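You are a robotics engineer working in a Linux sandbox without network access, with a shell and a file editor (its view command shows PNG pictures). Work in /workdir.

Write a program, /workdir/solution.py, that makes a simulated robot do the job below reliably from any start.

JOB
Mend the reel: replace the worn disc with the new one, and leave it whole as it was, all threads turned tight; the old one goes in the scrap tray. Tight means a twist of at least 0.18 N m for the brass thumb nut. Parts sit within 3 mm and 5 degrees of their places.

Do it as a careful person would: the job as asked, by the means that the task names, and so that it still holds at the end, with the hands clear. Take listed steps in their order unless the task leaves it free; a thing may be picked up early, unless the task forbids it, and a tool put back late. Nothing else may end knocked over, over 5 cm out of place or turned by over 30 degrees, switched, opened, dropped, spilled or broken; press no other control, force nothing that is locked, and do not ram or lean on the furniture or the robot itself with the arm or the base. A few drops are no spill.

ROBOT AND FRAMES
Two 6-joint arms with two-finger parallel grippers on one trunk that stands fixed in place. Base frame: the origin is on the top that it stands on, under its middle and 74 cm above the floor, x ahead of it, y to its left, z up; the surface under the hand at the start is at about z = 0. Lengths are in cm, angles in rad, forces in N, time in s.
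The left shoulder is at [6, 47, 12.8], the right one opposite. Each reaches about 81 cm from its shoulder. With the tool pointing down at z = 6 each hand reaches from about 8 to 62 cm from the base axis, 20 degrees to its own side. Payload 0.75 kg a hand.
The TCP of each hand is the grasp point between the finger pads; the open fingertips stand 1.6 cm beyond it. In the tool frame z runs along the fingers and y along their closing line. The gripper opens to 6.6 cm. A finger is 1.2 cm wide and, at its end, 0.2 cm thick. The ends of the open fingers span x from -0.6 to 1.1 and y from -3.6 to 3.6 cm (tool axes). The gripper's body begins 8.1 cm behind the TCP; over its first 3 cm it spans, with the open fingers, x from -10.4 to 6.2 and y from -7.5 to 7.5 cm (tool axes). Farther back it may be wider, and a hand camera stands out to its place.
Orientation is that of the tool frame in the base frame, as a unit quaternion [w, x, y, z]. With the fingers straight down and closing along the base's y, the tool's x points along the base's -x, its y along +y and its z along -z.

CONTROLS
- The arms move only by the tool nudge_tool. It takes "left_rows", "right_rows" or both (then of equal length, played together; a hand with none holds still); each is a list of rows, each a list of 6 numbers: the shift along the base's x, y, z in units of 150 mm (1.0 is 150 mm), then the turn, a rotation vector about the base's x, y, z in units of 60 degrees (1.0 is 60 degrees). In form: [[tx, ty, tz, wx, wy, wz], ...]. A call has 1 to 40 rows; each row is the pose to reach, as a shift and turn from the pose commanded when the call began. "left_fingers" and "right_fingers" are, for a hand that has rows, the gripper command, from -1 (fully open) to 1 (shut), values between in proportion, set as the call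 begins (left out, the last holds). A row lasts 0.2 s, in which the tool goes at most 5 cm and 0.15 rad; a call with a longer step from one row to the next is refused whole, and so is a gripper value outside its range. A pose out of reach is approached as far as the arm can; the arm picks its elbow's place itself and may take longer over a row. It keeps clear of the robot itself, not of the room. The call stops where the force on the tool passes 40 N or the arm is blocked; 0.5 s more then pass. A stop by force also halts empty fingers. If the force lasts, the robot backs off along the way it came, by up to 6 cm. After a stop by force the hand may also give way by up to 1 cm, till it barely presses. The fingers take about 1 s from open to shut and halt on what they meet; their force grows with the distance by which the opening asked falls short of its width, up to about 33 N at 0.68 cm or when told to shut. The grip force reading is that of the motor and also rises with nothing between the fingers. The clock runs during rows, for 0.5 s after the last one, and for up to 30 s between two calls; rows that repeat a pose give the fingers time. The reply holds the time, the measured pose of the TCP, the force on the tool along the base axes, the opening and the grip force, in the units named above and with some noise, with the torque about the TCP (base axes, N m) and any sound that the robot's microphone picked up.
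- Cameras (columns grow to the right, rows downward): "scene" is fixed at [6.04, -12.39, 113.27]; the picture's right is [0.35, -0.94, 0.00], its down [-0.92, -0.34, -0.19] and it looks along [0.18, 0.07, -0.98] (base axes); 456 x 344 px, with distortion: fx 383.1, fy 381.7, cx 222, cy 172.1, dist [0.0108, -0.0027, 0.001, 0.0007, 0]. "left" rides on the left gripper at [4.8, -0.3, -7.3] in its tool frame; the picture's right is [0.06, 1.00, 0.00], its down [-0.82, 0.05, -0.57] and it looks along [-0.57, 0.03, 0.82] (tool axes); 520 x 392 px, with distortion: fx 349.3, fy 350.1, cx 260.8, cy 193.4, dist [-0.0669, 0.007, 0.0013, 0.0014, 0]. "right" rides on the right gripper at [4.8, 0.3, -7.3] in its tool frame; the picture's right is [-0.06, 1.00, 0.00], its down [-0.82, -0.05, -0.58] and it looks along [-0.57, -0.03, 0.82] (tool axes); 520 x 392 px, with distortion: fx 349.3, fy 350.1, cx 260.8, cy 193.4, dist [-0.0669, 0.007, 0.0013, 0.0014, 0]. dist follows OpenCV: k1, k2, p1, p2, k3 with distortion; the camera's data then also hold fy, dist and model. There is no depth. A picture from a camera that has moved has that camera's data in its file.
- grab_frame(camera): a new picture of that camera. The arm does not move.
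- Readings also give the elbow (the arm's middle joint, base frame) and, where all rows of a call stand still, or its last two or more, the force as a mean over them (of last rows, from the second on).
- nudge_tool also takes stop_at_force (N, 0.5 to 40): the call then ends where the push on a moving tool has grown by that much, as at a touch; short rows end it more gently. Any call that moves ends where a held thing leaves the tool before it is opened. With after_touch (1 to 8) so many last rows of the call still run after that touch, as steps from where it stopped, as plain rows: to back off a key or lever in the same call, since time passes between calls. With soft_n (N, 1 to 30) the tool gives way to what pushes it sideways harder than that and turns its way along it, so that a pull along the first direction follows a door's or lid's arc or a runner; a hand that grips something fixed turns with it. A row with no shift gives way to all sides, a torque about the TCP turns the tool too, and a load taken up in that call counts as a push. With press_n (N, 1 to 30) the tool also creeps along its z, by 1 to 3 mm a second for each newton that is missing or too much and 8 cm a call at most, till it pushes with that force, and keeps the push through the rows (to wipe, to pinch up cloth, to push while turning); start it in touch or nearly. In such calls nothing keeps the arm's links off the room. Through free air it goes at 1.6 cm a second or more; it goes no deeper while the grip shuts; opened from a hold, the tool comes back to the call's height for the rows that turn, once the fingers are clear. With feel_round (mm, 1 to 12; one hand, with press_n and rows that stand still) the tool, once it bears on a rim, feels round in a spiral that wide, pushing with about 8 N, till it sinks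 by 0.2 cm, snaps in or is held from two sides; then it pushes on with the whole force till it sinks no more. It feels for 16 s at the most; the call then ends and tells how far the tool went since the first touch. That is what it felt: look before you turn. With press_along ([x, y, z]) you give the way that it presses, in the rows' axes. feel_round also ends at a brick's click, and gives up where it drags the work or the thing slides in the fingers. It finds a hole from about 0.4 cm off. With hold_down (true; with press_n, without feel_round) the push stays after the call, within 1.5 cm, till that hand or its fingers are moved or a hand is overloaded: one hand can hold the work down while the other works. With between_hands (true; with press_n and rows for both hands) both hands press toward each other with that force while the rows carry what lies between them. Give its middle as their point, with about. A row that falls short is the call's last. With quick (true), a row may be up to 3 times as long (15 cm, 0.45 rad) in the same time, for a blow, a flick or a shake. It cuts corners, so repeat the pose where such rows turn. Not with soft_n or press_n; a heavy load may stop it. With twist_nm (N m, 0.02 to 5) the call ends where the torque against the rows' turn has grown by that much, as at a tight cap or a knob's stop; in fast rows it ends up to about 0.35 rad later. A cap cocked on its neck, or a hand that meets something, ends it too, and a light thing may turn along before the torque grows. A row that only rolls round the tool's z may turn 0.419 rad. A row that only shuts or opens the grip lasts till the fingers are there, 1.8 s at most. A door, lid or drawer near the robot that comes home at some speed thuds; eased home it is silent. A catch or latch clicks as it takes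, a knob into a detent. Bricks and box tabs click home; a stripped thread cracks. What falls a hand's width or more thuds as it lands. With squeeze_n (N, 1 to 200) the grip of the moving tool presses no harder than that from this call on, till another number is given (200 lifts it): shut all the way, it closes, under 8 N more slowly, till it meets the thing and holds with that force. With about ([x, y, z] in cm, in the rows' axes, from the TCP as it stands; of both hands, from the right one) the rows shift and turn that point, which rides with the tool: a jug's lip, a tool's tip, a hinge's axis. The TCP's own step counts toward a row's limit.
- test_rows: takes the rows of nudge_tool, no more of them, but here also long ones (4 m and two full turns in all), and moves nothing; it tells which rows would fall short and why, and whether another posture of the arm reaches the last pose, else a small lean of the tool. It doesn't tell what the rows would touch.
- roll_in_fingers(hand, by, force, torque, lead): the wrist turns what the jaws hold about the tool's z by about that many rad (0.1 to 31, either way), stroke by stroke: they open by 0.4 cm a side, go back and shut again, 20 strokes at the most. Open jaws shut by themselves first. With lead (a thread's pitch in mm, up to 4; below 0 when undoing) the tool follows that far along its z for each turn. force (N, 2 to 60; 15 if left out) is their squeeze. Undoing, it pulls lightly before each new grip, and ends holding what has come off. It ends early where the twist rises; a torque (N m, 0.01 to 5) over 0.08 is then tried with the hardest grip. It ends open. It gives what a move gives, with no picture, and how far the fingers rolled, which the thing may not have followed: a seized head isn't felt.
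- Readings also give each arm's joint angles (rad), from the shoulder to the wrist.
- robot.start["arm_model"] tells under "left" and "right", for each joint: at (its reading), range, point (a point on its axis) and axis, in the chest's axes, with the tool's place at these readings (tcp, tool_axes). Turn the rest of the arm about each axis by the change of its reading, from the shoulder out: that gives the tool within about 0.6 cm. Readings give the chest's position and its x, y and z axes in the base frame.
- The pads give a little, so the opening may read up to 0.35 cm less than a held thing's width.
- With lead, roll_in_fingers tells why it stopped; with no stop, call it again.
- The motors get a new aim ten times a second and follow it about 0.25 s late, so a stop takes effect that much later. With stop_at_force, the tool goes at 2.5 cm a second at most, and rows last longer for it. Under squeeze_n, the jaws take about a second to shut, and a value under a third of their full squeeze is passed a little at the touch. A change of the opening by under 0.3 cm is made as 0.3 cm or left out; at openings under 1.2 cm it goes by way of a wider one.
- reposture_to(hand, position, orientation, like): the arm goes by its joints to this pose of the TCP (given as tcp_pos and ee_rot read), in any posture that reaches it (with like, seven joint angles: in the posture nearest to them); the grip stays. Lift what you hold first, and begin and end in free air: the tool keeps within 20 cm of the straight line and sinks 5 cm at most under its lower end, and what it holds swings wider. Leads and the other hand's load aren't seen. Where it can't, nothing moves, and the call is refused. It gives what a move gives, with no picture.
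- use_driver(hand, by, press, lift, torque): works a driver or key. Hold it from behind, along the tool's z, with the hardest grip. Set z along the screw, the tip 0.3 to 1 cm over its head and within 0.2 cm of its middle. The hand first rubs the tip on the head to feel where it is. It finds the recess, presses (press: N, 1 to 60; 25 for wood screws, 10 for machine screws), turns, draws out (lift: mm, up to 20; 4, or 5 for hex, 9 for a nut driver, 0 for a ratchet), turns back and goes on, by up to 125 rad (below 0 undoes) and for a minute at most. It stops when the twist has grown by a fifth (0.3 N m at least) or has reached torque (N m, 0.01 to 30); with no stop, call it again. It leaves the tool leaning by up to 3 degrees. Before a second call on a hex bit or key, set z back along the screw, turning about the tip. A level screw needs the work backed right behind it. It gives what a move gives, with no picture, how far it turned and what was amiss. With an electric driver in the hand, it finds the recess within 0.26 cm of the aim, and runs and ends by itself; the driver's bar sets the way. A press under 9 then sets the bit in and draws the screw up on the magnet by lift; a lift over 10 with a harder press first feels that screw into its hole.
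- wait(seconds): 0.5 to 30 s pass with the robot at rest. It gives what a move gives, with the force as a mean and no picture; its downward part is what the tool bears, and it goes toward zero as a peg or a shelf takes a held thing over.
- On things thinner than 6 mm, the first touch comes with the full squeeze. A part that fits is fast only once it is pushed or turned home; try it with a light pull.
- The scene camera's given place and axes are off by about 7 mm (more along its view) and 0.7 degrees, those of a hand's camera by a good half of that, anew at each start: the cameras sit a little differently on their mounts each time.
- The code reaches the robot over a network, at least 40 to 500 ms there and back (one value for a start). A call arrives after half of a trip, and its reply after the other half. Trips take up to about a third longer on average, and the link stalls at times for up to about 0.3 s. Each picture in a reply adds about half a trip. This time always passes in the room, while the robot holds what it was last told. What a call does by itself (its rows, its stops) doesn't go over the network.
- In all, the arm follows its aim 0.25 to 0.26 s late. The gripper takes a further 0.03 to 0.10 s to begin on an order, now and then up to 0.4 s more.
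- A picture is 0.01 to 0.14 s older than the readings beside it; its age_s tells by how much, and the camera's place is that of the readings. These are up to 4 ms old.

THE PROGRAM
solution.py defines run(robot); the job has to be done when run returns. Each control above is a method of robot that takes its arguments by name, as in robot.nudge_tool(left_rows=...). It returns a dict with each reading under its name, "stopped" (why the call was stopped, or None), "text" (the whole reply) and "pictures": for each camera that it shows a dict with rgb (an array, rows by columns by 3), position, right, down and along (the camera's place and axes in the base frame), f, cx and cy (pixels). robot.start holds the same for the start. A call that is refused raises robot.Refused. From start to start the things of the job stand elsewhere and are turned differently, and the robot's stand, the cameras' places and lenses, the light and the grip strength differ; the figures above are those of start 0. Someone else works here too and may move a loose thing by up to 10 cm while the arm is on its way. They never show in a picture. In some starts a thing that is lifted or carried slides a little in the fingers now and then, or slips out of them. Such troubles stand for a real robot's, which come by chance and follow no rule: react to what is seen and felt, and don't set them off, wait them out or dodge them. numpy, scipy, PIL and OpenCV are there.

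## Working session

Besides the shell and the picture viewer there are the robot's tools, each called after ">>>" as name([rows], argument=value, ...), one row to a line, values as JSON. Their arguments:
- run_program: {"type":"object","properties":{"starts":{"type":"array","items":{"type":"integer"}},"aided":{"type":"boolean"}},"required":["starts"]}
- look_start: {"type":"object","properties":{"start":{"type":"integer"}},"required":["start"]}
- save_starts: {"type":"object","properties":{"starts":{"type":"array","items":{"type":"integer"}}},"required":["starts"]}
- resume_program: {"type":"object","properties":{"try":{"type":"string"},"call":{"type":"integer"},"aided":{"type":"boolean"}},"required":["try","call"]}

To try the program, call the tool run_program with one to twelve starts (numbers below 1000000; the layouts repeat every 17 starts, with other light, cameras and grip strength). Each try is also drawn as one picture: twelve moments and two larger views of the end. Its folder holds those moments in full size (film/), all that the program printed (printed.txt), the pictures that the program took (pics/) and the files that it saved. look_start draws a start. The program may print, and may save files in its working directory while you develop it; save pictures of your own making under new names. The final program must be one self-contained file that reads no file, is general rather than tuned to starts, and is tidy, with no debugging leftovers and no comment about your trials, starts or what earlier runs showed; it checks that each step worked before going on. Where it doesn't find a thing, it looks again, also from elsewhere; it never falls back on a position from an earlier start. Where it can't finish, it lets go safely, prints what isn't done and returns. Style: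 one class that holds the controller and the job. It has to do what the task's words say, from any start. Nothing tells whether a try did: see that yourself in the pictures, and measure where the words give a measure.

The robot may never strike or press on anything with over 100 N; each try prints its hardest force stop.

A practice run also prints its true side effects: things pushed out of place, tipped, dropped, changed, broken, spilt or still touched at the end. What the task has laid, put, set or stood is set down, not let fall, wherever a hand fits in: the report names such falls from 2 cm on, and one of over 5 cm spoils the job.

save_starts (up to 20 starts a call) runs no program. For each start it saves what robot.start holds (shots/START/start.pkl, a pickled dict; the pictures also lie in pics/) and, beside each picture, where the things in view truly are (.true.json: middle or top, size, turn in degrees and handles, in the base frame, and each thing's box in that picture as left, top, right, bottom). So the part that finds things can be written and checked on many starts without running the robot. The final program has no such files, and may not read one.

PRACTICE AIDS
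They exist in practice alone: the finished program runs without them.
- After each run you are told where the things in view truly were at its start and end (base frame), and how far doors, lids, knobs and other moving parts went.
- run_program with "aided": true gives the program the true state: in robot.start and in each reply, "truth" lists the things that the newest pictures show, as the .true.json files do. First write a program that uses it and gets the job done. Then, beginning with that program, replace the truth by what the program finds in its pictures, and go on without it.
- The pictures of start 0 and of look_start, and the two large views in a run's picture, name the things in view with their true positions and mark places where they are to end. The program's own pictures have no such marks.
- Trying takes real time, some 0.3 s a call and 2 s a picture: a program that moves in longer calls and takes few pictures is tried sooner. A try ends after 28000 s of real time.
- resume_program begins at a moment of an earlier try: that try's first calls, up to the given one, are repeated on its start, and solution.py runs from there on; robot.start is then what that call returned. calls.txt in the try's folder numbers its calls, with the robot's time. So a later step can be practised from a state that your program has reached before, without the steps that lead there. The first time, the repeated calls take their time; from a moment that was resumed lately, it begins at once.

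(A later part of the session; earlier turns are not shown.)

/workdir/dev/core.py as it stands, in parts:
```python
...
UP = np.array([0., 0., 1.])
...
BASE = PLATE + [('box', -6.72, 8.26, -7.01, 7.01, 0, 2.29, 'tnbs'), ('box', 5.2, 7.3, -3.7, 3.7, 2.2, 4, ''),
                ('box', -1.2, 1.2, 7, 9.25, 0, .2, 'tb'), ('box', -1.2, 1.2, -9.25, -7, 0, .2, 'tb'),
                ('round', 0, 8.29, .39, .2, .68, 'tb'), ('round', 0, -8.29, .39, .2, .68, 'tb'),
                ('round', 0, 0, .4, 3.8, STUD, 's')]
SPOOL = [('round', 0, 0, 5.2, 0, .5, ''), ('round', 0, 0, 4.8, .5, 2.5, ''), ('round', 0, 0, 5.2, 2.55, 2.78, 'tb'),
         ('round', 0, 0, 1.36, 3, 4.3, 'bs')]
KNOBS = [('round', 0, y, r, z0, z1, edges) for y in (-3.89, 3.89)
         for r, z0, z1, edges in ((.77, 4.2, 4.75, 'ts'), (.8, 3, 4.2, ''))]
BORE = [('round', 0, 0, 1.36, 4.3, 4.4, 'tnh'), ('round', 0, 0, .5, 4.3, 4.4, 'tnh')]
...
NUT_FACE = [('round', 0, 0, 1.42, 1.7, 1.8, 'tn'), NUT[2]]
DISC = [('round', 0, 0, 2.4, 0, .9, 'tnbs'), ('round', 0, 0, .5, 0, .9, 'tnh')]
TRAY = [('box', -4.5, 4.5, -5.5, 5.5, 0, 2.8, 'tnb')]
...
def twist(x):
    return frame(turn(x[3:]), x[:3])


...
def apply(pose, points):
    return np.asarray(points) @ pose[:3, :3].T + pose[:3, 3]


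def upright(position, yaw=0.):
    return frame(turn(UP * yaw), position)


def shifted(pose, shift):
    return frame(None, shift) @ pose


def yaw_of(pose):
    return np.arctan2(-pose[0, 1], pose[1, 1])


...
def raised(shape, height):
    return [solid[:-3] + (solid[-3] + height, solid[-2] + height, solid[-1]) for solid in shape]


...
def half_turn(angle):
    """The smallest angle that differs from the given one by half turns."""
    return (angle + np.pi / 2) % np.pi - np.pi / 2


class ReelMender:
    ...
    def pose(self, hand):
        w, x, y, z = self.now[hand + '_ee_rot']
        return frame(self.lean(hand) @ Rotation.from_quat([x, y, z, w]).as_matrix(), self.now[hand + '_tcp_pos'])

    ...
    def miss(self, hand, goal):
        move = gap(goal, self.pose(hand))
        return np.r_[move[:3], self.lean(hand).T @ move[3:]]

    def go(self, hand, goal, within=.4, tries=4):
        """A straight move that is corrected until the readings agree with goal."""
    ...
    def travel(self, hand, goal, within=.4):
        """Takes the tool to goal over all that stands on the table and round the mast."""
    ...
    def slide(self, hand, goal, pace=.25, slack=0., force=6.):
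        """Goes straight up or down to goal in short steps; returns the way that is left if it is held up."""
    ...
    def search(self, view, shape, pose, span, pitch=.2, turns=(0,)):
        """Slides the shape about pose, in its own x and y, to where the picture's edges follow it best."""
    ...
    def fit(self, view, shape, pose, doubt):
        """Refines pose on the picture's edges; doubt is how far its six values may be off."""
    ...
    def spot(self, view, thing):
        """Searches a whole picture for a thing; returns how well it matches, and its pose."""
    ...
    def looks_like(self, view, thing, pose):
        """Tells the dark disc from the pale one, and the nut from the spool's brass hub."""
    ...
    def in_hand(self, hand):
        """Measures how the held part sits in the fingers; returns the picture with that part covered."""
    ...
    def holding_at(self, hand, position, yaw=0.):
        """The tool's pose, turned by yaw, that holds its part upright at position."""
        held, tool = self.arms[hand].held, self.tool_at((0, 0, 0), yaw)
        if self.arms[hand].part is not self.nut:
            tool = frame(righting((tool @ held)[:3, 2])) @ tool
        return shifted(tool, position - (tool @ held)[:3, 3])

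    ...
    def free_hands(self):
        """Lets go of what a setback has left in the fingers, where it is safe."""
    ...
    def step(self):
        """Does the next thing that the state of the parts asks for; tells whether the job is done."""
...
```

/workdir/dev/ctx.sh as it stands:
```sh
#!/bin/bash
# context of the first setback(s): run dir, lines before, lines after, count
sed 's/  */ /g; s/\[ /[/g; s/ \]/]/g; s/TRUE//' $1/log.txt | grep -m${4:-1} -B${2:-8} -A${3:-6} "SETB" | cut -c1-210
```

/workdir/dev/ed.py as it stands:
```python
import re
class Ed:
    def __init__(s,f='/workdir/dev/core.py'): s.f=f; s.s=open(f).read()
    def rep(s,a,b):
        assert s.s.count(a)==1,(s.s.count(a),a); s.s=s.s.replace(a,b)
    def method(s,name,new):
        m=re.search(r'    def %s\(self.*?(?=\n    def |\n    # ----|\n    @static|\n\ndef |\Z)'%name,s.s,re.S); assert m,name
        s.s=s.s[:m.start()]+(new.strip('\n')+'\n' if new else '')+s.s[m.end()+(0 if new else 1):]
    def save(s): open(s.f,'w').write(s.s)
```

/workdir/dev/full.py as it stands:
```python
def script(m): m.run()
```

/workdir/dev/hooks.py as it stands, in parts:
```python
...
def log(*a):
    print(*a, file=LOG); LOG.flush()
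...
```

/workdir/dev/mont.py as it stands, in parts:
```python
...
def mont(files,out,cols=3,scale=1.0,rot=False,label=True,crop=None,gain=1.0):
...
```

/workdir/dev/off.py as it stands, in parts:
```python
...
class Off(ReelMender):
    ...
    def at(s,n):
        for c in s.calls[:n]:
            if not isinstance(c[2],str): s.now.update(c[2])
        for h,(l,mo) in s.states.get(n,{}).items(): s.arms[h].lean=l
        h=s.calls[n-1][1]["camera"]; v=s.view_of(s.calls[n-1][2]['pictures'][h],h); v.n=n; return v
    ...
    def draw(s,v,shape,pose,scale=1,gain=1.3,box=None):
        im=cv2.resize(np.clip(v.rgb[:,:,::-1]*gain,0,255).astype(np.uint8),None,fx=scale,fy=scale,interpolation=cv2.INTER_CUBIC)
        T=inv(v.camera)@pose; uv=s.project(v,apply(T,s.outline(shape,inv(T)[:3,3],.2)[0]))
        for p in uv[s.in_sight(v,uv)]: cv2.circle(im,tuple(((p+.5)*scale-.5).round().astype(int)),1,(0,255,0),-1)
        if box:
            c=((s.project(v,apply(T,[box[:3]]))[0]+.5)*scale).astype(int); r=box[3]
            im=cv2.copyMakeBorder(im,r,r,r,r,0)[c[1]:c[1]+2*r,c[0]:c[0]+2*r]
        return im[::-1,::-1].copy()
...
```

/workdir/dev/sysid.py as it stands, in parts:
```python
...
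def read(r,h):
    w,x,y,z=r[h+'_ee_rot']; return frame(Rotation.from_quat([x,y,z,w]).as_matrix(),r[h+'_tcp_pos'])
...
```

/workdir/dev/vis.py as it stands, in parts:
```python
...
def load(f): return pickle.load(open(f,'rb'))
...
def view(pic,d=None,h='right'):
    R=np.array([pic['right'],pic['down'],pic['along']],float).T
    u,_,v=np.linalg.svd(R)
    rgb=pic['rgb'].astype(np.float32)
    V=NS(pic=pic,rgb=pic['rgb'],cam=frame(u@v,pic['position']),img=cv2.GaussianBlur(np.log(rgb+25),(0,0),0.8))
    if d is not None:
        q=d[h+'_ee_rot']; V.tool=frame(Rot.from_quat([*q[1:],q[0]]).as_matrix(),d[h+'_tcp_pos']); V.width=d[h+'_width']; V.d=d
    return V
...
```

View /workdir/viz/m.png

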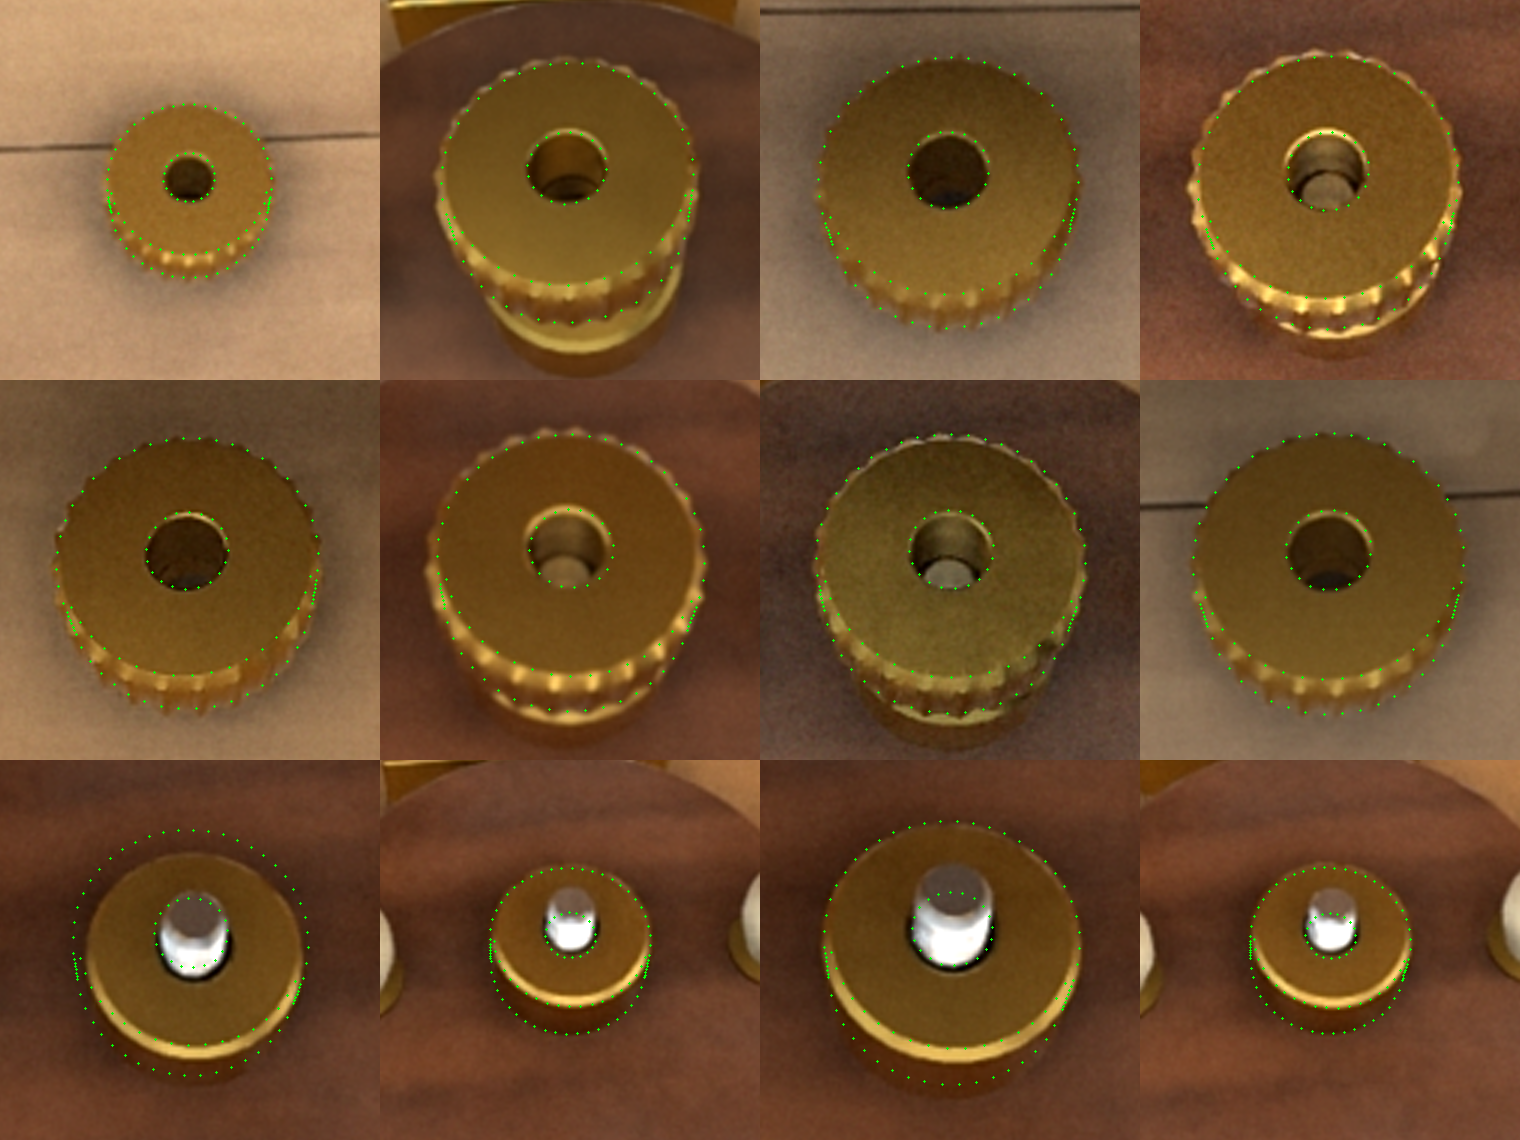

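```bash
cd /workdir && cat > dev/t.py <<'E'
from ed import Ed
e=Ed()
e.rep("NUT_FACE = [('round', 0, 0, 1.42, 1.7, 1.8, 'tn'), NUT[2]]\n","")
e.rep("""NUT = [('round', 0, 0, 1.48, .72, 1.7, 'tbs'), ('round', 0, 0, 1.41, 1.7, 1.8, 'nh'), ('round', 0, 0, .46, 1, 1.8, 'tnh'),
       ('round', 0, 0, .85, 0, .72, '')]
""","""NUT_FACE = [('round', 0, 0, 1.41, 1.7, 1.8, 'th'), ('round', 0, 0, 1.36, 1.7, 1.8, 'nh'), ('round', 0, 0, .445, 1, 1.79, 'tnh')]
NUT = NUT_FACE[1:] + [('round', 0, 0, 1.47, .72, 1.7, 'tbs'), ('round', 0, 0, .85, 0, .72, '')]
""")
e.rep("return Data(pose=pose @ twist(x), match=np.mean((abs(miss) < 1) & (trust > 0)), seen=seen.mean())",
"return Data(pose=pose @ twist(x), match=np.mean((abs(miss) < 1) & (trust > 0)), seen=seen.mean(), miss=miss, trust=trust)")
e.save()
E
(cd dev && python t.py) && cat > dev/t2.py <<'E'
import glob,re,sys,time,collections
sys.path.insert(0,'dev')
from off import *
rng=np.random.default_rng(0)
R=collections.defaultdict(list)
def ms(f): return [np.mean((abs(f.miss)<1)&(f.trust>0)),np.mean((abs(f.miss)<1.3)*f.trust),np.mean((abs(f.miss)<1.3)&(f.trust>.5)),np.mean((abs(f.miss)<1.5)*f.trust**2)]
for d in sorted(glob.glob('runs/016_start*')):
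    if d.endswith('t11'): continue
    o=Off(d); ctx=''; cnt=0
    for l in open(d+'/log.txt'):
        m=re.match(r'#\d+ > (\w+) (?:right |left )?(.*?) ?t \d',l)
        if m: ctx=m.group(1)+' '+m.group(2)
        m=re.match(r'#(\d+)   fit (\d+) \[(.*?)\] yaw (\S+) .* m ([\d.]+)',l)
        if not m or not ctx.startswith(('sight','check')): continue
        k=int(m.group(2)); S={4:NUT,2:DISC,1:TRAY,10:SPOOL+KNOBS+BORE,20:BASE+raised(DISC,3.8)+raised(SPOOL+BORE,3.6)+raised(NUT,8)}.get(k)
        if S is None or (k==10 and 'disc' in ctx) or int(m.group(1))>450 and d.endswith('t13'): continue
        v=o.at(int(m.group(1))); P=upright(np.fromstring(m.group(3),sep=' '),np.radians(float(m.group(4))))
        name={4:'nut',2:ctx.split(' ',1)[1],1:'tray',10:'spool',20:'reel'}[k]
        true=float(m.group(5))>.5 and not (d.endswith('t13') and k==4 and int(m.group(1))>360) and abs(float(m.group(4)))<(20 if k==20 else 999)
        f=o.fit(v,S,P,[1,1,1,.02,.02,.05])
        if f.seen: R[name,true].append(ms(f))
        if true and k!=20:
            Q=shifted(P,[*rng.choice([-1,1],2)*rng.uniform(2,5,2),0]); f=o.fit(v,S,o.search(v,S,Q,1).pose,[1,1,1,.02,.02,.05])
            if f.seen>.3 and norm((f.pose-P)[:3,3])>1: R[name,False].append(ms(f))
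for k,v in sorted(R.items()):
    v=np.sort(np.array(v),0); print(k,len(v),*(v[:3] if k[1] else v[::-1][:3]),'med',np.median(v,0))
E
python dev/t2.py
```

```text
('new disc', False) 35 [0.62 0.47 0.38 0.45] [0.61 0.44 0.33 0.37] [0.58 0.36 0.32 0.32] med [0.33 0.24 0.16 0.19]
('new disc', True) 35 [0.67 0.8  0.8  0.84] [0.72 0.82 0.82 0.85] [0.78 0.83 0.82 0.87] med [0.86 0.93 0.93 0.96]
('nut', False) 51 [0.76 0.79 0.79 0.84] [0.76 0.78 0.77 0.79] [0.73 0.75 0.74 0.77] med [0.34 0.21 0.12 0.15]
('nut', True) 45 [0.71 0.78 0.77 0.8 ] [0.73 0.81 0.81 0.84] [0.73 0.83 0.83 0.85] med [0.81 0.88 0.89 0.91]
('reel', False) 6 [0.89 0.93 0.92 0.94] [0.85 0.9  0.9  0.91] [0.84 0.89 0.89 0.91] med [0.81 0.86 0.86 0.88]
('reel', True) 54 [0.71 0.75 0.74 0.76] [0.74 0.77 0.75 0.77] [0.76 0.78 0.76 0.78] med [0.87 0.92 0.92 0.96]
('spool', False) 88 [0.69 0.46 0.45 0.4 ] [0.64 0.46 0.4  0.39] [0.64 0.45 0.36 0.34] med [0.42 0.27 0.21 0.22]
('spool', True) 89 [0.65 0.7  0.69 0.73] [0.66 0.72 0.71 0.75] [0.66 0.73 0.72 0.76] med [0.8  0.88 0.88 0.92]
('tray', False) 24 [0.76 0.59 0.56 0.55] [0.68 0.57 0.54 0.45] [0.66 0.51 0.44 0.45] med [0.53 0.37 0.31 0.29]
('tray', True) 24 [0.67 0.73 0.73 0.74] [0.68 0.73 0.73 0.74] [0.72 0.75 0.75 0.77] med [0.85 0.88 0.88 0.89]
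('worn disc', False) 88 [0.76 0.59 0.59 0.48] [0.74 0.5  0.48 0.47] [0.64 0.48 0.46 0.39] med [0.41 0.3  0.22 0.23]
('worn disc', True) 92 [0.64 0.68 0.69 0.71] [0.64 0.68 0.69 0.71] [0.7  0.74 0.74 0.73] med [0.86 0.92 0.92 0.95]
```

```bash
cd /workdir && cat > dev/t2.py <<'E'
import glob,pickle,re,numpy as np
for d in sorted(glob.glob('runs/01[1-6]_start*')):
    try: st,calls,*_=pickle.load(open(d+'/rec.pkl','rb'))
    except Exception as e: continue
    for n,(name,kw,r) in enumerate(calls,1):
        if not isinstance(r,str) and 'left the tool' in (r.get('stopped') or ''):
            h='right' if 'right_rows' in kw else 'left'
            prev=[c[2] for c in calls[:n-1] if not isinstance(c[2],str) and h+'_tcp_pos' in c[2]][-1]
            w=prev[h+'_width']; p=np.array(prev[h+'_tcp_pos'])
            near=sorted([t for t in prev.get('truth',[]) if 'centre' in t],key=lambda t:np.linalg.norm(np.array(t['centre'])-p))
            nm=near[0]['name'] if near else ''
            after=[(t['centre'],t['tilt']) for c in calls[n:n+4] if not isinstance(c[2],str) for t in c[2].get('truth',[]) if t['name']==nm][-1:]
            print(d[5:],n,h,nm,'from',p,'to',r[h+'_tcp_pos'],'w',w,'->',after, r['stopped'][:60])
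E
python dev/t2.py
```

```text
013_start0 390 right brass thumb nut from [ 32.74 -33.83   3.9 ] to [33.26, -33.67, 12.71] w 2.87 -> [([33.2, -34.2, 0.9], 0)] stopped in row 5 (right hand): the held thing left the tool;
014_start3 322 right walnut spool from [23.16 -9.17  6.9 ] to [23.54, -8.65, 16.61] w 2.74 -> [([23.4, -8.3, 2.5], 0)] stopped in row 8 (right hand): the held thing left the tool;
014_start5 119 right walnut spool from [ 16.35 -13.24  15.83] to [16.39, -12.64, 11.32] w 2.73 -> [([13.9, -12.7, 2.5], 0)] stopped in row 5 (right hand): the held thing left the tool;
015_start3 97 right brass thumb nut from [ 13.05 -22.11  12.18] to [13.11, -22.24, 13.16] w 2.92 -> [] stopped in row 1 (right hand): the held thing left the tool;
```

```bash
cd /workdir && cat > dev/t.py <<'E'
from ed import Ed
e=Ed()
e.rep("match=np.mean((abs(miss) < 1) & (trust > 0)), seen=seen.mean(), miss=miss, trust=trust)","match=np.mean((abs(miss) < 1.4) * trust ** 2), seen=seen.mean())")
e.rep("found.match < (.68 if thing is self.reel else .55)","found.match < (.68 if thing is self.reel else .6)")
e.rep("""        self.go(hand, shifted(goal, 2 * UP), .15)
        self.go(hand, goal, .12)
""","""        self.go(hand, shifted(goal, 2 * UP), .15)
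        if self.slide(hand, shifted(goal, .3 * UP), .4, force=9) > .3:
            part.lost = True
            raise RuntimeError(f'the fingers do not get down round the {part.name}')
        self.go(hand, goal, .12)
""")
e.method('set_down','''
    def set_down(self, hand, position, yaw=0.):
        """Lowers the held part until something bears it; tells whether that is at about the height of position."""
        self.go(hand, self.holding_at(hand, position + 1.8 * UP, yaw))
        return .1 < self.slide(hand, self.holding_at(hand, position - 1.3 * UP, yaw), slack=.2) < 2.4
''')
e.rep("""        place = apply(self.tray.pose, (0, 0, .4))
        self.travel(hand, self.holding_at(hand, place + 4.5 * UP))
""","""        place, yaw = apply(self.tray.pose, (0, 0, .4)), np.clip(half_turn(yaw_of(self.tray.pose)), -.6, .6)
        self.travel(hand, self.holding_at(hand, place + 4.5 * UP, yaw))
""")
e.rep("or not self.set_down(hand, place):","or not self.set_down(hand, place, yaw):")
e.rep("""            for _ in range(6):
                if .5 < self.slide('right', at(rim - 1)) < 1.4 and norm(self.miss('right', at(0))[:2]) < .12:
                    return
                self.slide('right', at(rim + .8), .4)
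            raise RuntimeError('the nut does not settle on the stud')
""","""            for _ in range(3):
                if .5 < self.slide('right', at(rim - 1)) < 1.5:
                    self.in_hand('right')
                    if part.pose[2, 2] > np.cos(.09) and norm((part.pose - self.reel.pose)[:2, 3]) < .3:
                        return
                self.slide('right', at(rim + 1), .4, force=15)
            raise RuntimeError('the nut does not settle on the stud')
""")
e.rep("        arm.held = inv(view.tool) @ found.pose\n","        part.pose, arm.held = found.pose, inv(view.tool) @ found.pose\n")
e.rep("norm((part.pose - self.reel.pose)[:2, 3]) < .9 and","norm((part.pose - self.reel.pose)[:2, 3]) < min(.8 * part.radius, 2) and")
e.rep("""        setback = None
        for _ in range(45):
            try:
                if setback:
                    self.free_hands()
                    setback = None
                if self.step():
                    break
            except (RuntimeError, self.robot.Refused) as error:
                setback = error
                print('Setback:', error)
""","""        setbacks, clear = [], True
        for _ in range(45):
            try:
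                if not clear:
                    self.free_hands()
                    clear = True
                if self.step():
                    break
            except (RuntimeError, self.robot.Refused) as error:
                print('Setback:', error)
                clear = False
                setbacks.append(str(error))
                if setbacks.count(str(error)) > 5:
                    break
""")
e.save()
E
(cd dev && python t.py) && cat > dev/t2.py <<'E'
import glob,re,sys,time,collections
sys.path.insert(0,'dev')
from off import *
for d in sorted(glob.glob('runs/017_start*')):
    o=Off(d); ns=[n for n,c in enumerate(o.calls,1) if c[0]=='grab_frame' and o.calls[n-2][0]!='grab_frame' and 'fingers' not in str(o.calls[n-2][1].keys()) or (c[0]=='grab_frame' and o.calls[n-2][0]=='grab_frame')][:4]
    f=o.fit; M=[]
    def fit(*a): r=f(*a); M.append((r.match,r.seen,r.pose[:3,3])); return r
    o.fit=fit; out=[]
    for thing,nm in ((o.reel,'walnut spool'),(o.new,'new disc')):
        T=np.array([t for t in o.st['truth'] if t['name']==nm][0]['centre']); good=[]; bad=[0]
        for n in ns:
            v=o.at(n); M.clear(); o.spot(v,thing)
            for m,s,p in M:
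                if s>.6: (good if norm(p[:2]-T[:2])<3.5 else bad).append(m)
        out+=[nm,np.sort(good)[::-1][:3],'bad %.2f'%max(bad)]
    print(d[9:],*out)
E
python dev/t2.py
```

```text
start10 walnut spool [0.92 0.85] bad 0.56 new disc [0.92 0.9 ] bad 0.61
start11 walnut spool [0.94] bad 0.44 new disc [1.] bad 0.76
start12 walnut spool [0.93] bad 0.39 new disc [0.95 0.34] bad 0.61
start13 walnut spool [0.96 0.91] bad 0.35 new disc [1. 1.] bad 0.62
start14 walnut spool [0.94] bad 0.46 new disc [1.   0.87] bad 0.64
start15 walnut spool [0.86] bad 0.40 new disc [0.94 0.8 ] bad 0.60
start2 walnut spool [0.84] bad 0.32 new disc [1.   0.34] bad 0.54
start3 walnut spool [0.98 0.95] bad 0.36 new disc [1.   0.93] bad 0.61
start6 walnut spool [0.85 0.32] bad 0.41 new disc [0.91 0.87] bad 0.62
start7 walnut spool [0.96] bad 0.43 new disc [1.   0.94 0.91] bad 0.43
start8 walnut spool [0.91] bad 0.60 new disc [0.9  0.87] bad 0.66
start9 walnut spool [0.95] bad 0.45 new disc [1.   0.94] bad 0.56
```

```bash
cd /workdir && cat > dev/t2.py <<'E'
import glob,re,sys,time,collections
sys.path.insert(0,'dev')
from off import *
ims=[]
for d in ['runs/017_start11','runs/017_start8']:
    o=Off(d); ns=[n for n,c in enumerate(o.calls,1) if c[0]=='grab_frame' and o.calls[n-2][0]!='grab_frame' and 'fingers' not in str(o.calls[n-2][1].keys()) or (c[0]=='grab_frame' and o.calls[n-2][0]=='grab_frame')][:4]
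    f=o.fit; M=[]
    def fit(*a): r=f(*a); M.append(r); return r
    o.fit=fit
    T=np.array([t for t in o.st['truth'] if t['name']=='new disc'][0]['centre']); B=[]
    for n in ns:
        v=o.at(n); M.clear(); o.spot(v,o.new)
        B+=[(r.match,v,r.pose,o.looks_like(v,o.new,r.pose)) for r in M if r.seen>.6 and norm(r.pose[:2,3]-T[:2])>3.5]
    m,v,p,l=max(B,key=lambda b:b[0]); print(m,p[:3,3],l); ims.append(o.draw(v,DISC,p,1.4))
mont(ims,'viz/m.png',2)
E
python dev/t2.py
```

```text
0.7633239 [ 33.53 -40.83  -1.8 ] False
0.6644257 [ 3.73 51.26  1.54] False
```

View /workdir/viz/m.png

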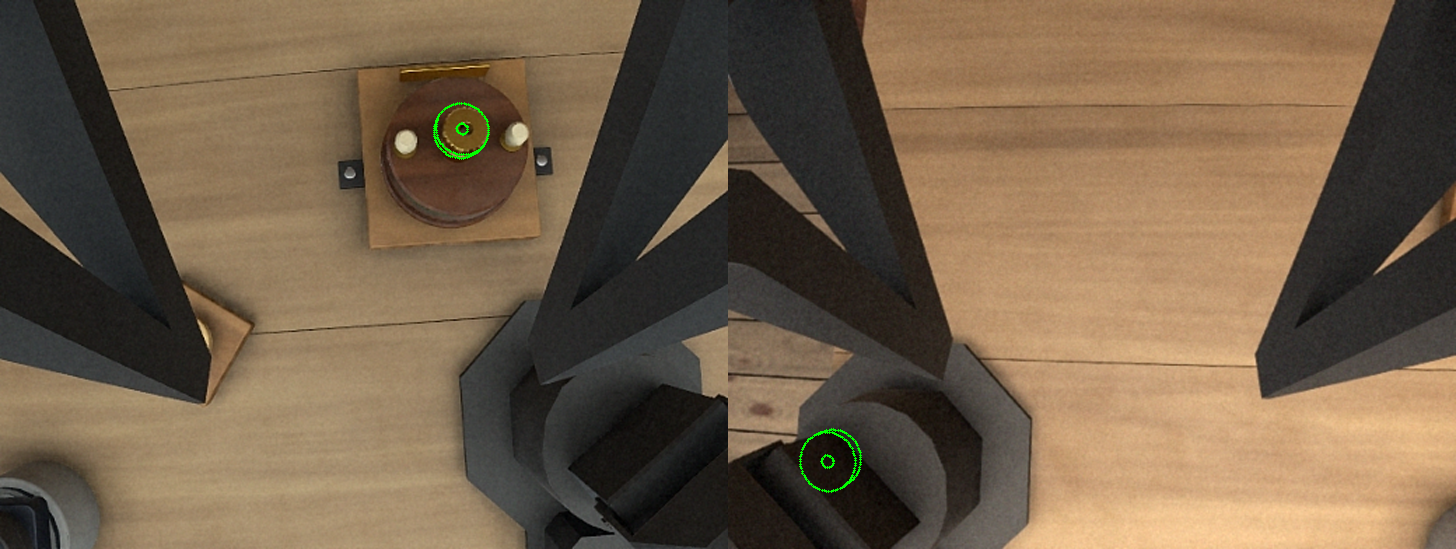

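```bash
cd /workdir && cat > dev/t.py <<'E'
from ed import Ed
e=Ed()
e.rep("if found.match > .72 and found.seen > .6 and","if hit.score > .3 and found.match > .75 and found.seen > .6 and")
e.save()
E
(cd dev && python t.py) && cat dev/core.py dev/hooks.py dev/full.py > solution.py && python -c "import ast;ast.parse(open('solution.py').read())"
```

```text
(no output)
```

>>> run_program(starts=[17,18,21,22,33,11,13,19,20,24,26,31], aided=true)

```text
start 17: the program ran to its end; ended at 890 s after 536 calls; force stops 0; side effects: none; picture: runs/018_start17/film.png
truly, at the start (base frame, cm): new disc middle [19.9, 4.8, 2.7], turned -99.0 degrees; walnut spool middle [28.0, -17.0, 6.1], turned -90.0 degrees; brass thumb nut middle [28.0, -17.0, 8.9], turned -90.0 degrees; scrap top [19.7, 27.4, 0.4], turned -63.0 degrees; spares block middle [19.9, 4.8, 1.6], turned -99.0 degrees; scrap tray middle [19.7, 27.4, 1.4], turned -63.0 degrees; reel leaflet middle [63.9, -28.1, 13.3], turned -88.0 degrees
truly, at the end (base frame, cm): walnut spool middle [28.0, -17.1, 6.1], turned -91.0 degrees; brass thumb nut middle [28.0, -17.0, 8.9], turned -70.0 degrees; worn disc middle [19.8, 27.9, 0.9], turned -58.0 degrees; scrap top [19.5, 27.7, 0.4], turned -63.0 degrees; scrap tray middle [19.5, 27.7, 1.4], turned -63.0 degrees; spares block middle [19.9, 4.6, 1.6], turned -99.0 degrees
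Setback: the worn disc was not where it had been
The reel is mended.

start 18: the program ran to its end; ended at 1070 s after 668 calls; force stops 0; side effects: none; picture: runs/018_start18/film.png
truly, at the start (base frame, cm): new disc middle [10.8, 6.0, 2.7], turned -91.0 degrees; walnut spool middle [8.0, -22.0, 6.1], turned -90.0 degrees; brass thumb nut middle [8.0, -22.0, 8.9], turned -90.0 degrees; reel leaflet middle [41.8, -36.3, 13.3], turned -74.0 degrees; spool of line middle [51.5, 45.0, 3.0], turned 0.0 degrees; reel grease can middle [53.5, 55.0, 2.5], turned -14.0 degrees
truly, at the end (base frame, cm): new disc middle [8.0, -22.0, 4.3], turned -92.0 degrees; walnut spool middle [8.0, -22.1, 6.1], turned -91.0 degrees; brass thumb nut middle [8.0, -22.0, 8.9], turned -106.0 degrees; worn disc middle [3.4, 23.5, 0.9], turned -122.0 degrees; scrap top [3.3, 23.8, 0.4], turned -121.0 degrees; reel leaflet middle [41.8, -36.3, 13.3], turned -74.0 degrees; scrap tray middle [3.3, 23.8, 1.4], turned -121.0 degrees; spares block middle [10.7, 5.9, 1.6], turned -91.0 degrees; spool of line middle [51.5, 45.0, 3.0], turned 0.0 degrees
Setback: the worn disc does not come up
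Setback: the worn disc does not come up
The reel is mended.

start 21: the program ran to its end; ended at 810 s after 515 calls; force stops 0; side effects: none; picture: runs/018_start21/film.png
truly, at the start (base frame, cm): new disc middle [12.8, -1.2, 2.7], turned -60.0 degrees; walnut spool middle [13.0, -27.0, 6.1], turned -90.0 degrees; brass thumb nut middle [13.0, -27.0, 8.9], turned -90.0 degrees; scrap top [1.5, 18.1, 0.4], turned -116.0 degrees; reel leaflet middle [34.5, -49.0, 13.3], turned -89.0 degrees; spool of line middle [56.5, 40.0, 3.0], turned 0.0 degrees; reel grease can middle [58.5, 50.0, 2.5], turned -14.0 degrees
truly, at the end (base frame, cm): new disc middle [12.9, -27.0, 4.3], turned -59.0 degrees; walnut spool middle [13.0, -27.1, 6.1], turned -89.0 degrees; brass thumb nut middle [13.0, -27.0, 8.9], turned -93.0 degrees; worn disc middle [1.5, 18.2, 0.9], turned -114.0 degrees; scrap top [1.2, 17.6, 0.4], turned -116.0 degrees; reel leaflet middle [34.5, -49.0, 13.3], turned -89.0 degrees; scrap tray middle [1.2, 17.6, 1.4], turned -116.0 degrees; spares block middle [12.8, -1.2, 1.6], turned -60.0 degrees
The reel is mended.

start 22: the program ran to its end; ended at 701 s after 444 calls; force stops 0; side effects: none; picture: runs/018_start22/film.png
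truly, at the start (base frame, cm): new disc middle [36.0, -5.0, 2.7], turned -76.0 degrees; walnut spool middle [28.0, -37.0, 6.1], turned -90.0 degrees; brass thumb nut middle [28.0, -37.0, 8.9], turned -90.0 degrees; scrap top [32.9, -17.6, 0.4], turned 18.0 degrees; reel leaflet middle [61.0, -38.4, 13.3], turned -104.0 degrees; scrap tray middle [32.9, -17.6, 1.4], turned 18.0 degrees; reel grease can middle [73.5, 40.0, 2.5], turned -14.0 degrees; spares block middle [36.0, -5.0, 1.6], turned -76.0 degrees; spool of line middle [71.5, 30.0, 3.0], turned 0.0 degrees
truly, at the end (base frame, cm): walnut spool middle [28.0, -37.0, 6.1], turned -90.0 degrees; brass thumb nut middle [28.0, -37.0, 8.9], turned -45.0 degrees; worn disc middle [32.8, -17.4, 0.9], turned -116.0 degrees; scrap top [33.3, -17.1, 0.4], turned 19.0 degrees; scrap tray middle [33.3, -17.1, 1.4], turned 19.0 degrees; spares block middle [36.0, -5.1, 1.6], turned -76.0 degrees
The reel is mended.

start 33: the program ran to its end; ended at 898 s after 521 calls; force stops 0; side effects: none; picture: runs/018_start33/film.png
truly, at the start (base frame, cm): new disc middle [15.7, 0.5, 2.7], turned -55.0 degrees; walnut spool middle [13.0, -22.0, 6.1], turned -90.0 degrees; brass thumb nut middle [13.0, -22.0, 8.9], turned -90.0 degrees; scrap top [-0.2, 23.0, 0.4], turned -111.0 degrees; reel leaflet middle [33.5, -36.9, 13.3], turned -98.0 degrees; spool of line middle [56.5, 45.0, 3.0], turned 0.0 degrees; reel grease can middle [58.5, 55.0, 2.5], turned -14.0 degrees
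truly, at the end (base frame, cm): new disc middle [13.0, -22.1, 4.3], turned -56.0 degrees; walnut spool middle [13.0, -22.1, 6.1], turned -89.0 degrees; brass thumb nut middle [13.0, -22.0, 8.9], turned -95.0 degrees; worn disc middle [-0.2, 22.8, 0.9], turned -111.0 degrees; scrap top [-0.3, 22.5, 0.4], turned -111.0 degrees; reel leaflet middle [33.5, -36.9, 13.3], turned -98.0 degrees; scrap tray middle [-0.3, 22.5, 1.4], turned -111.0 degrees
The reel is mended.

start 11: the program ran to its end; ended at 785 s after 503 calls; force stops 0; side effects: none; picture: runs/018_start11/film.png
truly, at the start (base frame, cm): new disc middle [14.7, -14.4, 2.7], turned -124.0 degrees; walnut spool middle [28.0, -37.0, 6.1], turned -90.0 degrees; brass thumb nut middle [28.0, -37.0, 8.9], turned -90.0 degrees; scrap top [26.6, 11.8, 0.4], turned -82.0 degrees; reel leaflet middle [59.1, -35.2, 13.3], turned -100.0 degrees; spares block middle [14.7, -14.4, 1.6], turned -124.0 degrees; reel grease can middle [73.5, 40.0, 2.5], turned -14.0 degrees; spool of line middle [71.5, 30.0, 3.0], turned 0.0 degrees
truly, at the end (base frame, cm): walnut spool middle [28.0, -37.1, 6.1], turned -89.0 degrees; brass thumb nut middle [28.0, -37.0, 8.9], turned -48.0 degrees; worn disc middle [26.9, 12.4, 0.9], turned -82.0 degrees; scrap top [26.6, 12.1, 0.4], turned -82.0 degrees; spares block middle [14.7, -14.4, 1.6], turned -124.0 degrees; scrap tray middle [26.6, 12.1, 1.4], turned -82.0 degrees
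The reel is mended.

start 13: the program ran to its end; ended at 814 s after 451 calls; force stops 0; side effects: none; picture: runs/018_start13/film.png
truly, at the start (base frame, cm): new disc middle [15.3, -5.2, 2.7], turned -125.0 degrees; walnut spool middle [28.0, -27.0, 6.1], turned -90.0 degrees; brass thumb nut middle [28.0, -27.0, 8.9], turned -90.0 degrees; scrap top [30.3, -8.6, 0.4], turned -48.0 degrees; reel leaflet middle [62.0, -37.1, 13.3], turned -110.0 degrees
truly, at the end (base frame, cm): walnut spool middle [28.0, -27.1, 6.1], turned -90.0 degrees; brass thumb nut middle [28.0, -27.0, 8.9], turned -71.0 degrees; worn disc middle [29.8, -8.3, 0.9], turned -54.0 degrees; scrap top [30.1, -8.3, 0.4], turned -48.0 degrees; scrap tray middle [30.1, -8.3, 1.4], turned -48.0 degrees; spares block middle [15.3, -5.3, 1.6], turned -125.0 degrees
The reel is mended.

start 19: the program ran to its end; ended at 751 s after 477 calls; force stops 0; side effects: none; picture: runs/018_start19/film.png
truly, at the start (base frame, cm): new disc middle [26.7, -1.9, 2.7], turned -108.0 degrees; walnut spool middle [23.0, -32.0, 6.1], turned -90.0 degrees; brass thumb nut middle [23.0, -32.0, 8.9], turned -90.0 degrees; scrap top [17.7, 14.1, 0.4], turned -113.0 degrees; reel leaflet middle [57.4, -36.4, 13.3], turned -71.0 degrees
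truly, at the end (base frame, cm): new disc middle [22.9, -32.0, 4.3], turned -107.0 degrees; walnut spool middle [22.9, -32.0, 6.1], turned -88.0 degrees; brass thumb nut middle [23.0, -32.0, 8.9], turned -51.0 degrees; worn disc middle [17.6, 13.4, 0.9], turned -116.0 degrees; scrap top [17.5, 13.7, 0.4], turned -113.0 degrees; scrap tray middle [17.5, 13.7, 1.4], turned -113.0 degrees; reel leaflet middle [57.4, -36.4, 13.3], turned -71.0 degrees; spares block middle [26.7, -2.1, 1.6], turned -108.0 degrees
The reel is mended.

start 20: the program ran to its end; ended at 879 s after 564 calls; force stops 0; side effects: none; picture: runs/018_start20/film.png
truly, at the start (base frame, cm): new disc middle [19.2, 4.4, 2.7], turned -98.0 degrees; walnut spool middle [13.0, -22.0, 6.1], turned -90.0 degrees; brass thumb nut middle [13.0, -22.0, 8.9], turned -90.0 degrees; reel leaflet middle [36.6, -34.7, 13.3], turned -100.0 degrees; spool of line middle [56.5, 45.0, 3.0], turned 0.0 degrees; reel grease can middle [58.5, 55.0, 2.5], turned -14.0 degrees; spool of line middle [58.5, -67.0, 3.0], turned 14.0 degrees
truly, at the end (base frame, cm): walnut spool middle [13.0, -22.1, 6.1], turned -91.0 degrees; brass thumb nut middle [13.0, -22.0, 8.9], turned -90.0 degrees; worn disc middle [2.8, 24.2, 0.9], turned -92.0 degrees; scrap top [2.7, 24.2, 0.4], turned -93.0 degrees; reel leaflet middle [36.6, -34.7, 13.3], turned -100.0 degrees; scrap tray middle [2.7, 24.2, 1.4], turned -93.0 degrees; spares block middle [19.2, 4.3, 1.6], turned -98.0 degrees
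Setback: the worn disc was not where it had been
The reel is mended.

start 24: the program ran to its end; ended at 851 s after 573 calls; force stops 0; side effects: none; picture: runs/018_start24/film.png
truly, at the start (base frame, cm): new disc middle [12.0, -10.9, 2.7], turned -123.0 degrees; walnut spool middle [23.0, -32.0, 6.1], turned -90.0 degrees; brass thumb nut middle [23.0, -32.0, 8.9], turned -90.0 degrees; scrap top [28.1, -15.2, 0.4], turned -115.0 degrees; reel leaflet middle [51.6, -39.2, 13.3], turned -78.0 degrees; scrap tray middle [28.1, -15.2, 1.4], turned -115.0 degrees; reel grease can middle [68.5, 45.0, 2.5], turned -14.0 degrees; spool of line middle [66.5, 35.0, 3.0], turned 0.0 degrees; spares block middle [12.0, -10.9, 1.6], turned -123.0 degrees
truly, at the end (base frame, cm): walnut spool middle [22.9, -32.1, 6.1], turned -90.0 degrees; brass thumb nut middle [23.0, -32.0, 8.9], turned -83.0 degrees; worn disc middle [28.4, -14.4, 0.9], turned -106.0 degrees; scrap top [28.3, -14.6, 0.4], turned -115.0 degrees; scrap tray middle [28.3, -14.6, 1.4], turned -115.0 degrees; reel leaflet middle [51.6, -39.2, 13.3], turned -78.0 degrees; spares block middle [12.0, -11.0, 1.6], turned -123.0 degrees
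The reel is mended.

start 26: the program ran to its end; ended at 1170 s after 730 calls; force stops 0; side effects: none; picture: runs/018_start26/film.png
truly, at the start (base frame, cm): new disc middle [10.8, 1.8, 2.7], turned -78.0 degrees; walnut spool middle [13.0, -27.0, 6.1], turned -90.0 degrees; brass thumb nut middle [13.0, -27.0, 8.9], turned -90.0 degrees; scrap top [23.4, 16.7, 0.4], turned -126.0 degrees; reel leaflet middle [46.5, -38.5, 13.3], turned -80.0 degrees; spool of line middle [56.5, 40.0, 3.0], turned 0.0 degrees; reel grease can middle [58.5, 50.0, 2.5], turned -14.0 degrees; scrap tray middle [23.4, 16.7, 1.4], turned -126.0 degrees
truly, at the end (base frame, cm): walnut spool middle [13.0, -27.0, 6.1], turned -90.0 degrees; brass thumb nut middle [13.0, -27.0, 8.9], turned -86.0 degrees; worn disc middle [23.0, 16.5, 0.9], turned -131.0 degrees; scrap top [23.2, 16.4, 0.4], turned -126.0 degrees; reel leaflet middle [46.5, -38.5, 13.3], turned -80.0 degrees; scrap tray middle [23.2, 16.4, 1.4], turned -126.0 degrees
Setback: the worn disc does not come up
Setback: the worn disc does not come up
Setback: the worn disc does not come up
Setback: the new disc was not where it had been
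The reel is mended.

start 31: the program ran to its end; ended at 799 s after 498 calls; force stops 0; side effects: none; picture: runs/018_start31/film.png
truly, at the start (base frame, cm): new disc middle [23.5, -14.4, 2.7], turned -96.0 degrees; walnut spool middle [28.0, -37.0, 6.1], turned -90.0 degrees; brass thumb nut middle [28.0, -37.0, 8.9], turned -90.0 degrees; scrap top [22.1, 11.6, 0.4], turned -74.0 degrees; reel leaflet middle [52.7, -41.0, 13.3], turned -103.0 degrees; spares block middle [23.5, -14.4, 1.6], turned -96.0 degrees
truly, at the end (base frame, cm): walnut spool middle [28.0, -37.1, 6.1], turned -91.0 degrees; brass thumb nut middle [28.0, -37.0, 8.9], turned -36.0 degrees; worn disc middle [22.4, 10.9, 0.9], turned -70.0 degrees; scrap top [22.2, 11.1, 0.4], turned -74.0 degrees; spares block middle [23.5, -14.6, 1.6], turned -96.0 degrees; scrap tray middle [22.2, 11.1, 1.4], turned -74.0 degrees; reel leaflet middle [52.7, -41.0, 13.3], turned -103.0 degrees
The reel is mended.
```

```bash
cd /workdir && dev/ctx.sh runs/018_start18 9 5 2 | cut -c1-250; echo; dev/ctx.sh runs/018_start26 3 3 3 | cut -c1-250
```

```text
#218 fit 2 [25.65 3.01 -0.66] yaw 0.8 z [-5.6 -0.] m 0.99 s 1.00
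#219 go l [24.51 3.01 3.95] n 1 miss [-0.08 0.08 0.07 0.01 0.09 0.34]
#220 fit 2 [24.87 3.03 -0.63] yaw 0.8 z [0.5 -0.] m 0.98 s 1.00
#223 go l [25.21 3.03 3.18] n 2 miss [0.09 -0.01 0.07 -0.06 -0.1 0.12]
#227 slide l [25.21 3.03 1.48] left 0.00 F [0.0, -0.2, 3.4] 
 ~ -1,1,124/1 -9,22,58/0 2,-2,31/2 6,-13,4/3
#231 go l [25.21 3.03 1.18] n 4 miss [-0.02 0.11 -0.23 0.52 0.36 0.21]
#239 slide l [25.24 3.06 3.37] left 1.06 F [1.6, -3.5, 1.7]  [25.1, 3.4, 1.2] yaw -89.0 tilt 1
 ~ -8,19,-197/3 -19,48,-194/-1 -5,16,-136/-0 -3,7,-129/-2 -10,23,-127/-3 -10,26,-106/-3 5,-16,-123/2
#239 ! SETBACK in pick the worn disc does not come up
#239 > free_hands t 399.1
#260 slide l [25.29 2.9 11.39] left 0.00 F [-0.9, 0.0, -3.7]  [25.1, 3.3, 10.9] yaw -90.0 tilt 1
 ~ -6,24,-926/-2 -8,27,-905/-3 -8,12,-845/-2 -8,1,-809/-3 -9,-3,-756/-4 -8,-2,-706/-3 -1,-8,-652/-3 -2,-5,-610/-4 -6,-7,-554/-2 -9,-10,-509/-3 -8,-7,-461/-4 -7,-17,-412/-4 -6,-17,-361/-3 -4,-18,-312/-2 -4,-11,-
#260 > park left t 418.4
#263 go l [26.33 6.03 7.99] n 3 miss [0.05 -0.03 -0.06 -0.01 0.01 -0.01]
--
#298 fit 2 [25.8 5.9 -0.8] yaw 0.8 z [-0.1 -0.1] m 1.00 s 1.00
#300 go l [25.77 5.88 4.1] n 2 miss [0.11 -0.19 0.08 -0.51 -0.12 0.03]
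#301 fit 2 [26.06 6. -0.56] yaw 0.8 z [0.4 -0.1] m 0.97 s 1.00
#306 go l [26.39 6. 3.25] n 4 miss [-0.08 -0.07 -0.03 -0.42 0.01 -0.32]
#311 slide l [26.39 6. 1.55] left 0.00 F [0.9, -0.7, 1.8] 
 ~ 14,-1,162/3 7,-3,128/3 1,-3,94/2 1,-5,60/3 -6,5,9/2
#315 go l [26.39 6. 1.25] n 4 miss [0.11 0.03 -0.16 -0.02 0.24 0.35]
#321 slide l [26.36 6.02 3.4] left 1.66 F [-1.0, 1.1, 1.5]  [26.3, 6.3, 0.8] yaw -89.0 tilt 0
 ~ 0,-1,-199/3 -1,0,-199/-1 -10,27,-197/-4 -10,25,-166/-2 7,-15,-165/2
#321 ! SETBACK in pick the worn disc does not come up
#321 > free_hands t 505.4
#343 slide l [26.43 5.87 11.35] left 0.00 F [-0.5, -0.1, -2.9]  [26.4, 6.2, 10.9] yaw -89.0 tilt 0
 ~ -6,14,-958/-3 -7,12,-937/-2 -11,10,-898/-4 -11,14,-852/-3 -6,-1,-804/-3 -2,-6,-746/-3 -1,-9,-710/-3 -1,-7,-660/-3 2,-10,-611/-4 2,-14,-556/-4 4,-15,-508/-3 1,-4,-453/-3 3,-9,-410/-3 -1,-5,-351/-4 3,-12,-299/
#343 > park left t 525.7
#345 go l [26.27 6.02 7.95] n 2 miss [-0.04 -0.12 -0.03 0.12 -0. -0.11]

#227 go l [26.22 0.97 1.57] n 4 miss [0.03 0.06 -0.12 0.03 0.09 -0.]
#233 slide l [26.28 1.02 3.68] left 1.72 F [1.4, -1.4, 2.0]  [26.2, 1.8, 0.8] yaw -91.0 tilt 0
 ~ 1,0,-200/1 -2,5,-185/1 -5,18,-185/-2 -6,27,-172/-3 20,-20,-167/2
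#233 ! SETBACK in pick the worn disc does not come up
#233 > free_hands t 402.4
#255 slide l [26.48 0.82 11.34] left 0.00 F [-0.1, 0.2, -3.2]  [26.1, 1.6, 10.4] yaw -92.0 tilt 0
 ~ -10,29,-935/-1 -7,24,-916/-2 -3,13,-877/-3 -1,18,-860/-3 5,4,-811/-4 0,-7,-752/-3 -2,5,-710/-4 6,1,-664/-4 8,-15,-590/-2 5,-1,-560/-3 7,-1,-516/-3 9,-6,-464/-4 6,2,-416/-3 11,-6,-371/-3 11,-7,-324/-4 11,-6,-
--
#306 go l [34.43 5.15 1.53] n 4 miss [0.01 -0.15 -0.16 -0.24 -0.24 -0.08]
#312 slide l [34.72 5.15 3.73] left 1.70 F [1.3, -1.2, 1.5]  [34.4, 5.5, 0.8] yaw -91.0 tilt 2
 ~ -1,-9,-198/6 -18,-24,-197/-1 -21,-19,-184/-2 -27,-3,-170/-2 2,-51,-170/2
#312 ! SETBACK in pick the worn disc does not come up
#312 > free_hands t 506.4
#334 slide l [34.74 4.64 11.43] left 0.00 F [0.9, 0.1, -2.4]  [34.2, 5.2, 10.3] yaw -97.0 tilt 2
 ~ -18,27,-947/-1 -7,10,-900/-2 -3,6,-888/-2 -10,15,-872/-3 -12,23,-839/-4 -1,6,-780/-4 2,-8,-722/-2 -1,-4,-693/-3 -2,-1,-643/-3 2,-9,-589/-3 1,-8,-535/-4 14,-17,-467/-2 18,-14,-428/-4 12,-2,-373/-2 -4,14,-335/
--
#383 go l [33.3 4.99 1.54] n 4 miss [-0. 0.02 -0.16 0.13 -0.04 -0.07]
#389 slide l [33.41 5.45 3.64] left 1.62 F [0.6, -1.4, 1.4]  [33.2, 6.0, 0.7] yaw -96.0 tilt 1
 ~ 0,0,-199/6 -4,-5,-199/0 -11,5,-185/-1 -13,7,-162/-4 8,-36,-172/1
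#389 ! SETBACK in pick the worn disc does not come up
#389 > free_hands t 605.2
#411 slide l [33.49 5.09 11.32] left 0.00 F [0.3, -0.2, -3.6]  [33.0, 5.7, 10.4] yaw -98.0 tilt 1
 ~ -17,32,-943/-2 -12,22,-926/-3 -4,9,-889/-3 -3,10,-865/-4 -1,9,-817/-4 -2,5,-765/-3 2,3,-712/-3 0,7,-668/-3 1,8,-614/-3 0,-1,-551/-2 -1,-3,-524/-4 -2,1,-464/-3 2,-9,-419/-4 9,-5,-367/-4 10,-10,-323/-4 8,-4,-2
```

```bash
cd /workdir && cat > dev/t2.py <<'E'
import glob,pickle,re,numpy as np
for d in sorted(glob.glob('runs/018_start*'))[:7]:
    st,calls,*_=pickle.load(open(d+'/rec.pkl','rb')); last=None
    for n,(name,kw,r) in enumerate(calls,1):
        if isinstance(r,str): continue
        t=[t for t in r.get('truth',[]) if t['name']=='scrap tray']
        if t:
            c=np.array(t[0]['centre'])
            if last is not None and np.linalg.norm(c-last)>.15:
                h='right' if 'right_rows' in kw else 'left'
                print(d[9:],n,(c-last).round(1),{k:v for k,v in kw.items() if 'rows' not in k},r.get(h+'_tcp_pos'),r.get(h+'_wrist_force'),r.get(h+'_width'))
            last=c
E
python dev/t2.py
```

```text
start11 254 [0.  0.3 0. ] {'left_fingers': -0.7878787878787881} [27.42, 12.36, 2.05] [1.0, -0.4, 2.0] 5.91
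start13 199 [-0.2  0.3  0. ] {'right_fingers': -0.7878787878787881} [30.01, -8.13, 2.06] [0.7, 2.6, 2.9] 5.88
start17 269 [-0.2  0.3  0. ] {'left_fingers': -0.7878787878787881} [20.04, 26.84, 2.2] [2.2, -2.6, 2.5] 5.88
start18 415 [-0.3 -0.4  0. ] {'left_fingers': -0.7878787878787881} [3.64, 23.07, 1.95] [0.1, 1.4, 5.6] 5.86
start19 239 [-0.2 -0.4  0. ] {'left_fingers': -0.7878787878787881} [17.81, 13.57, 2.27] [1.4, -0.6, 3.2] 5.89
start20 314 [ 0.  -0.6  0. ] {'left_fingers': -0.7878787878787881} [2.26, 23.92, 2.34] [-0.7, 0.8, 4.4] 5.88
start21 256 [-0.3 -0.5  0. ] {'left_fingers': -0.7878787878787881} [2.03, 18.42, 2.28] [-0.7, 1.8, 5.0] 5.89
```

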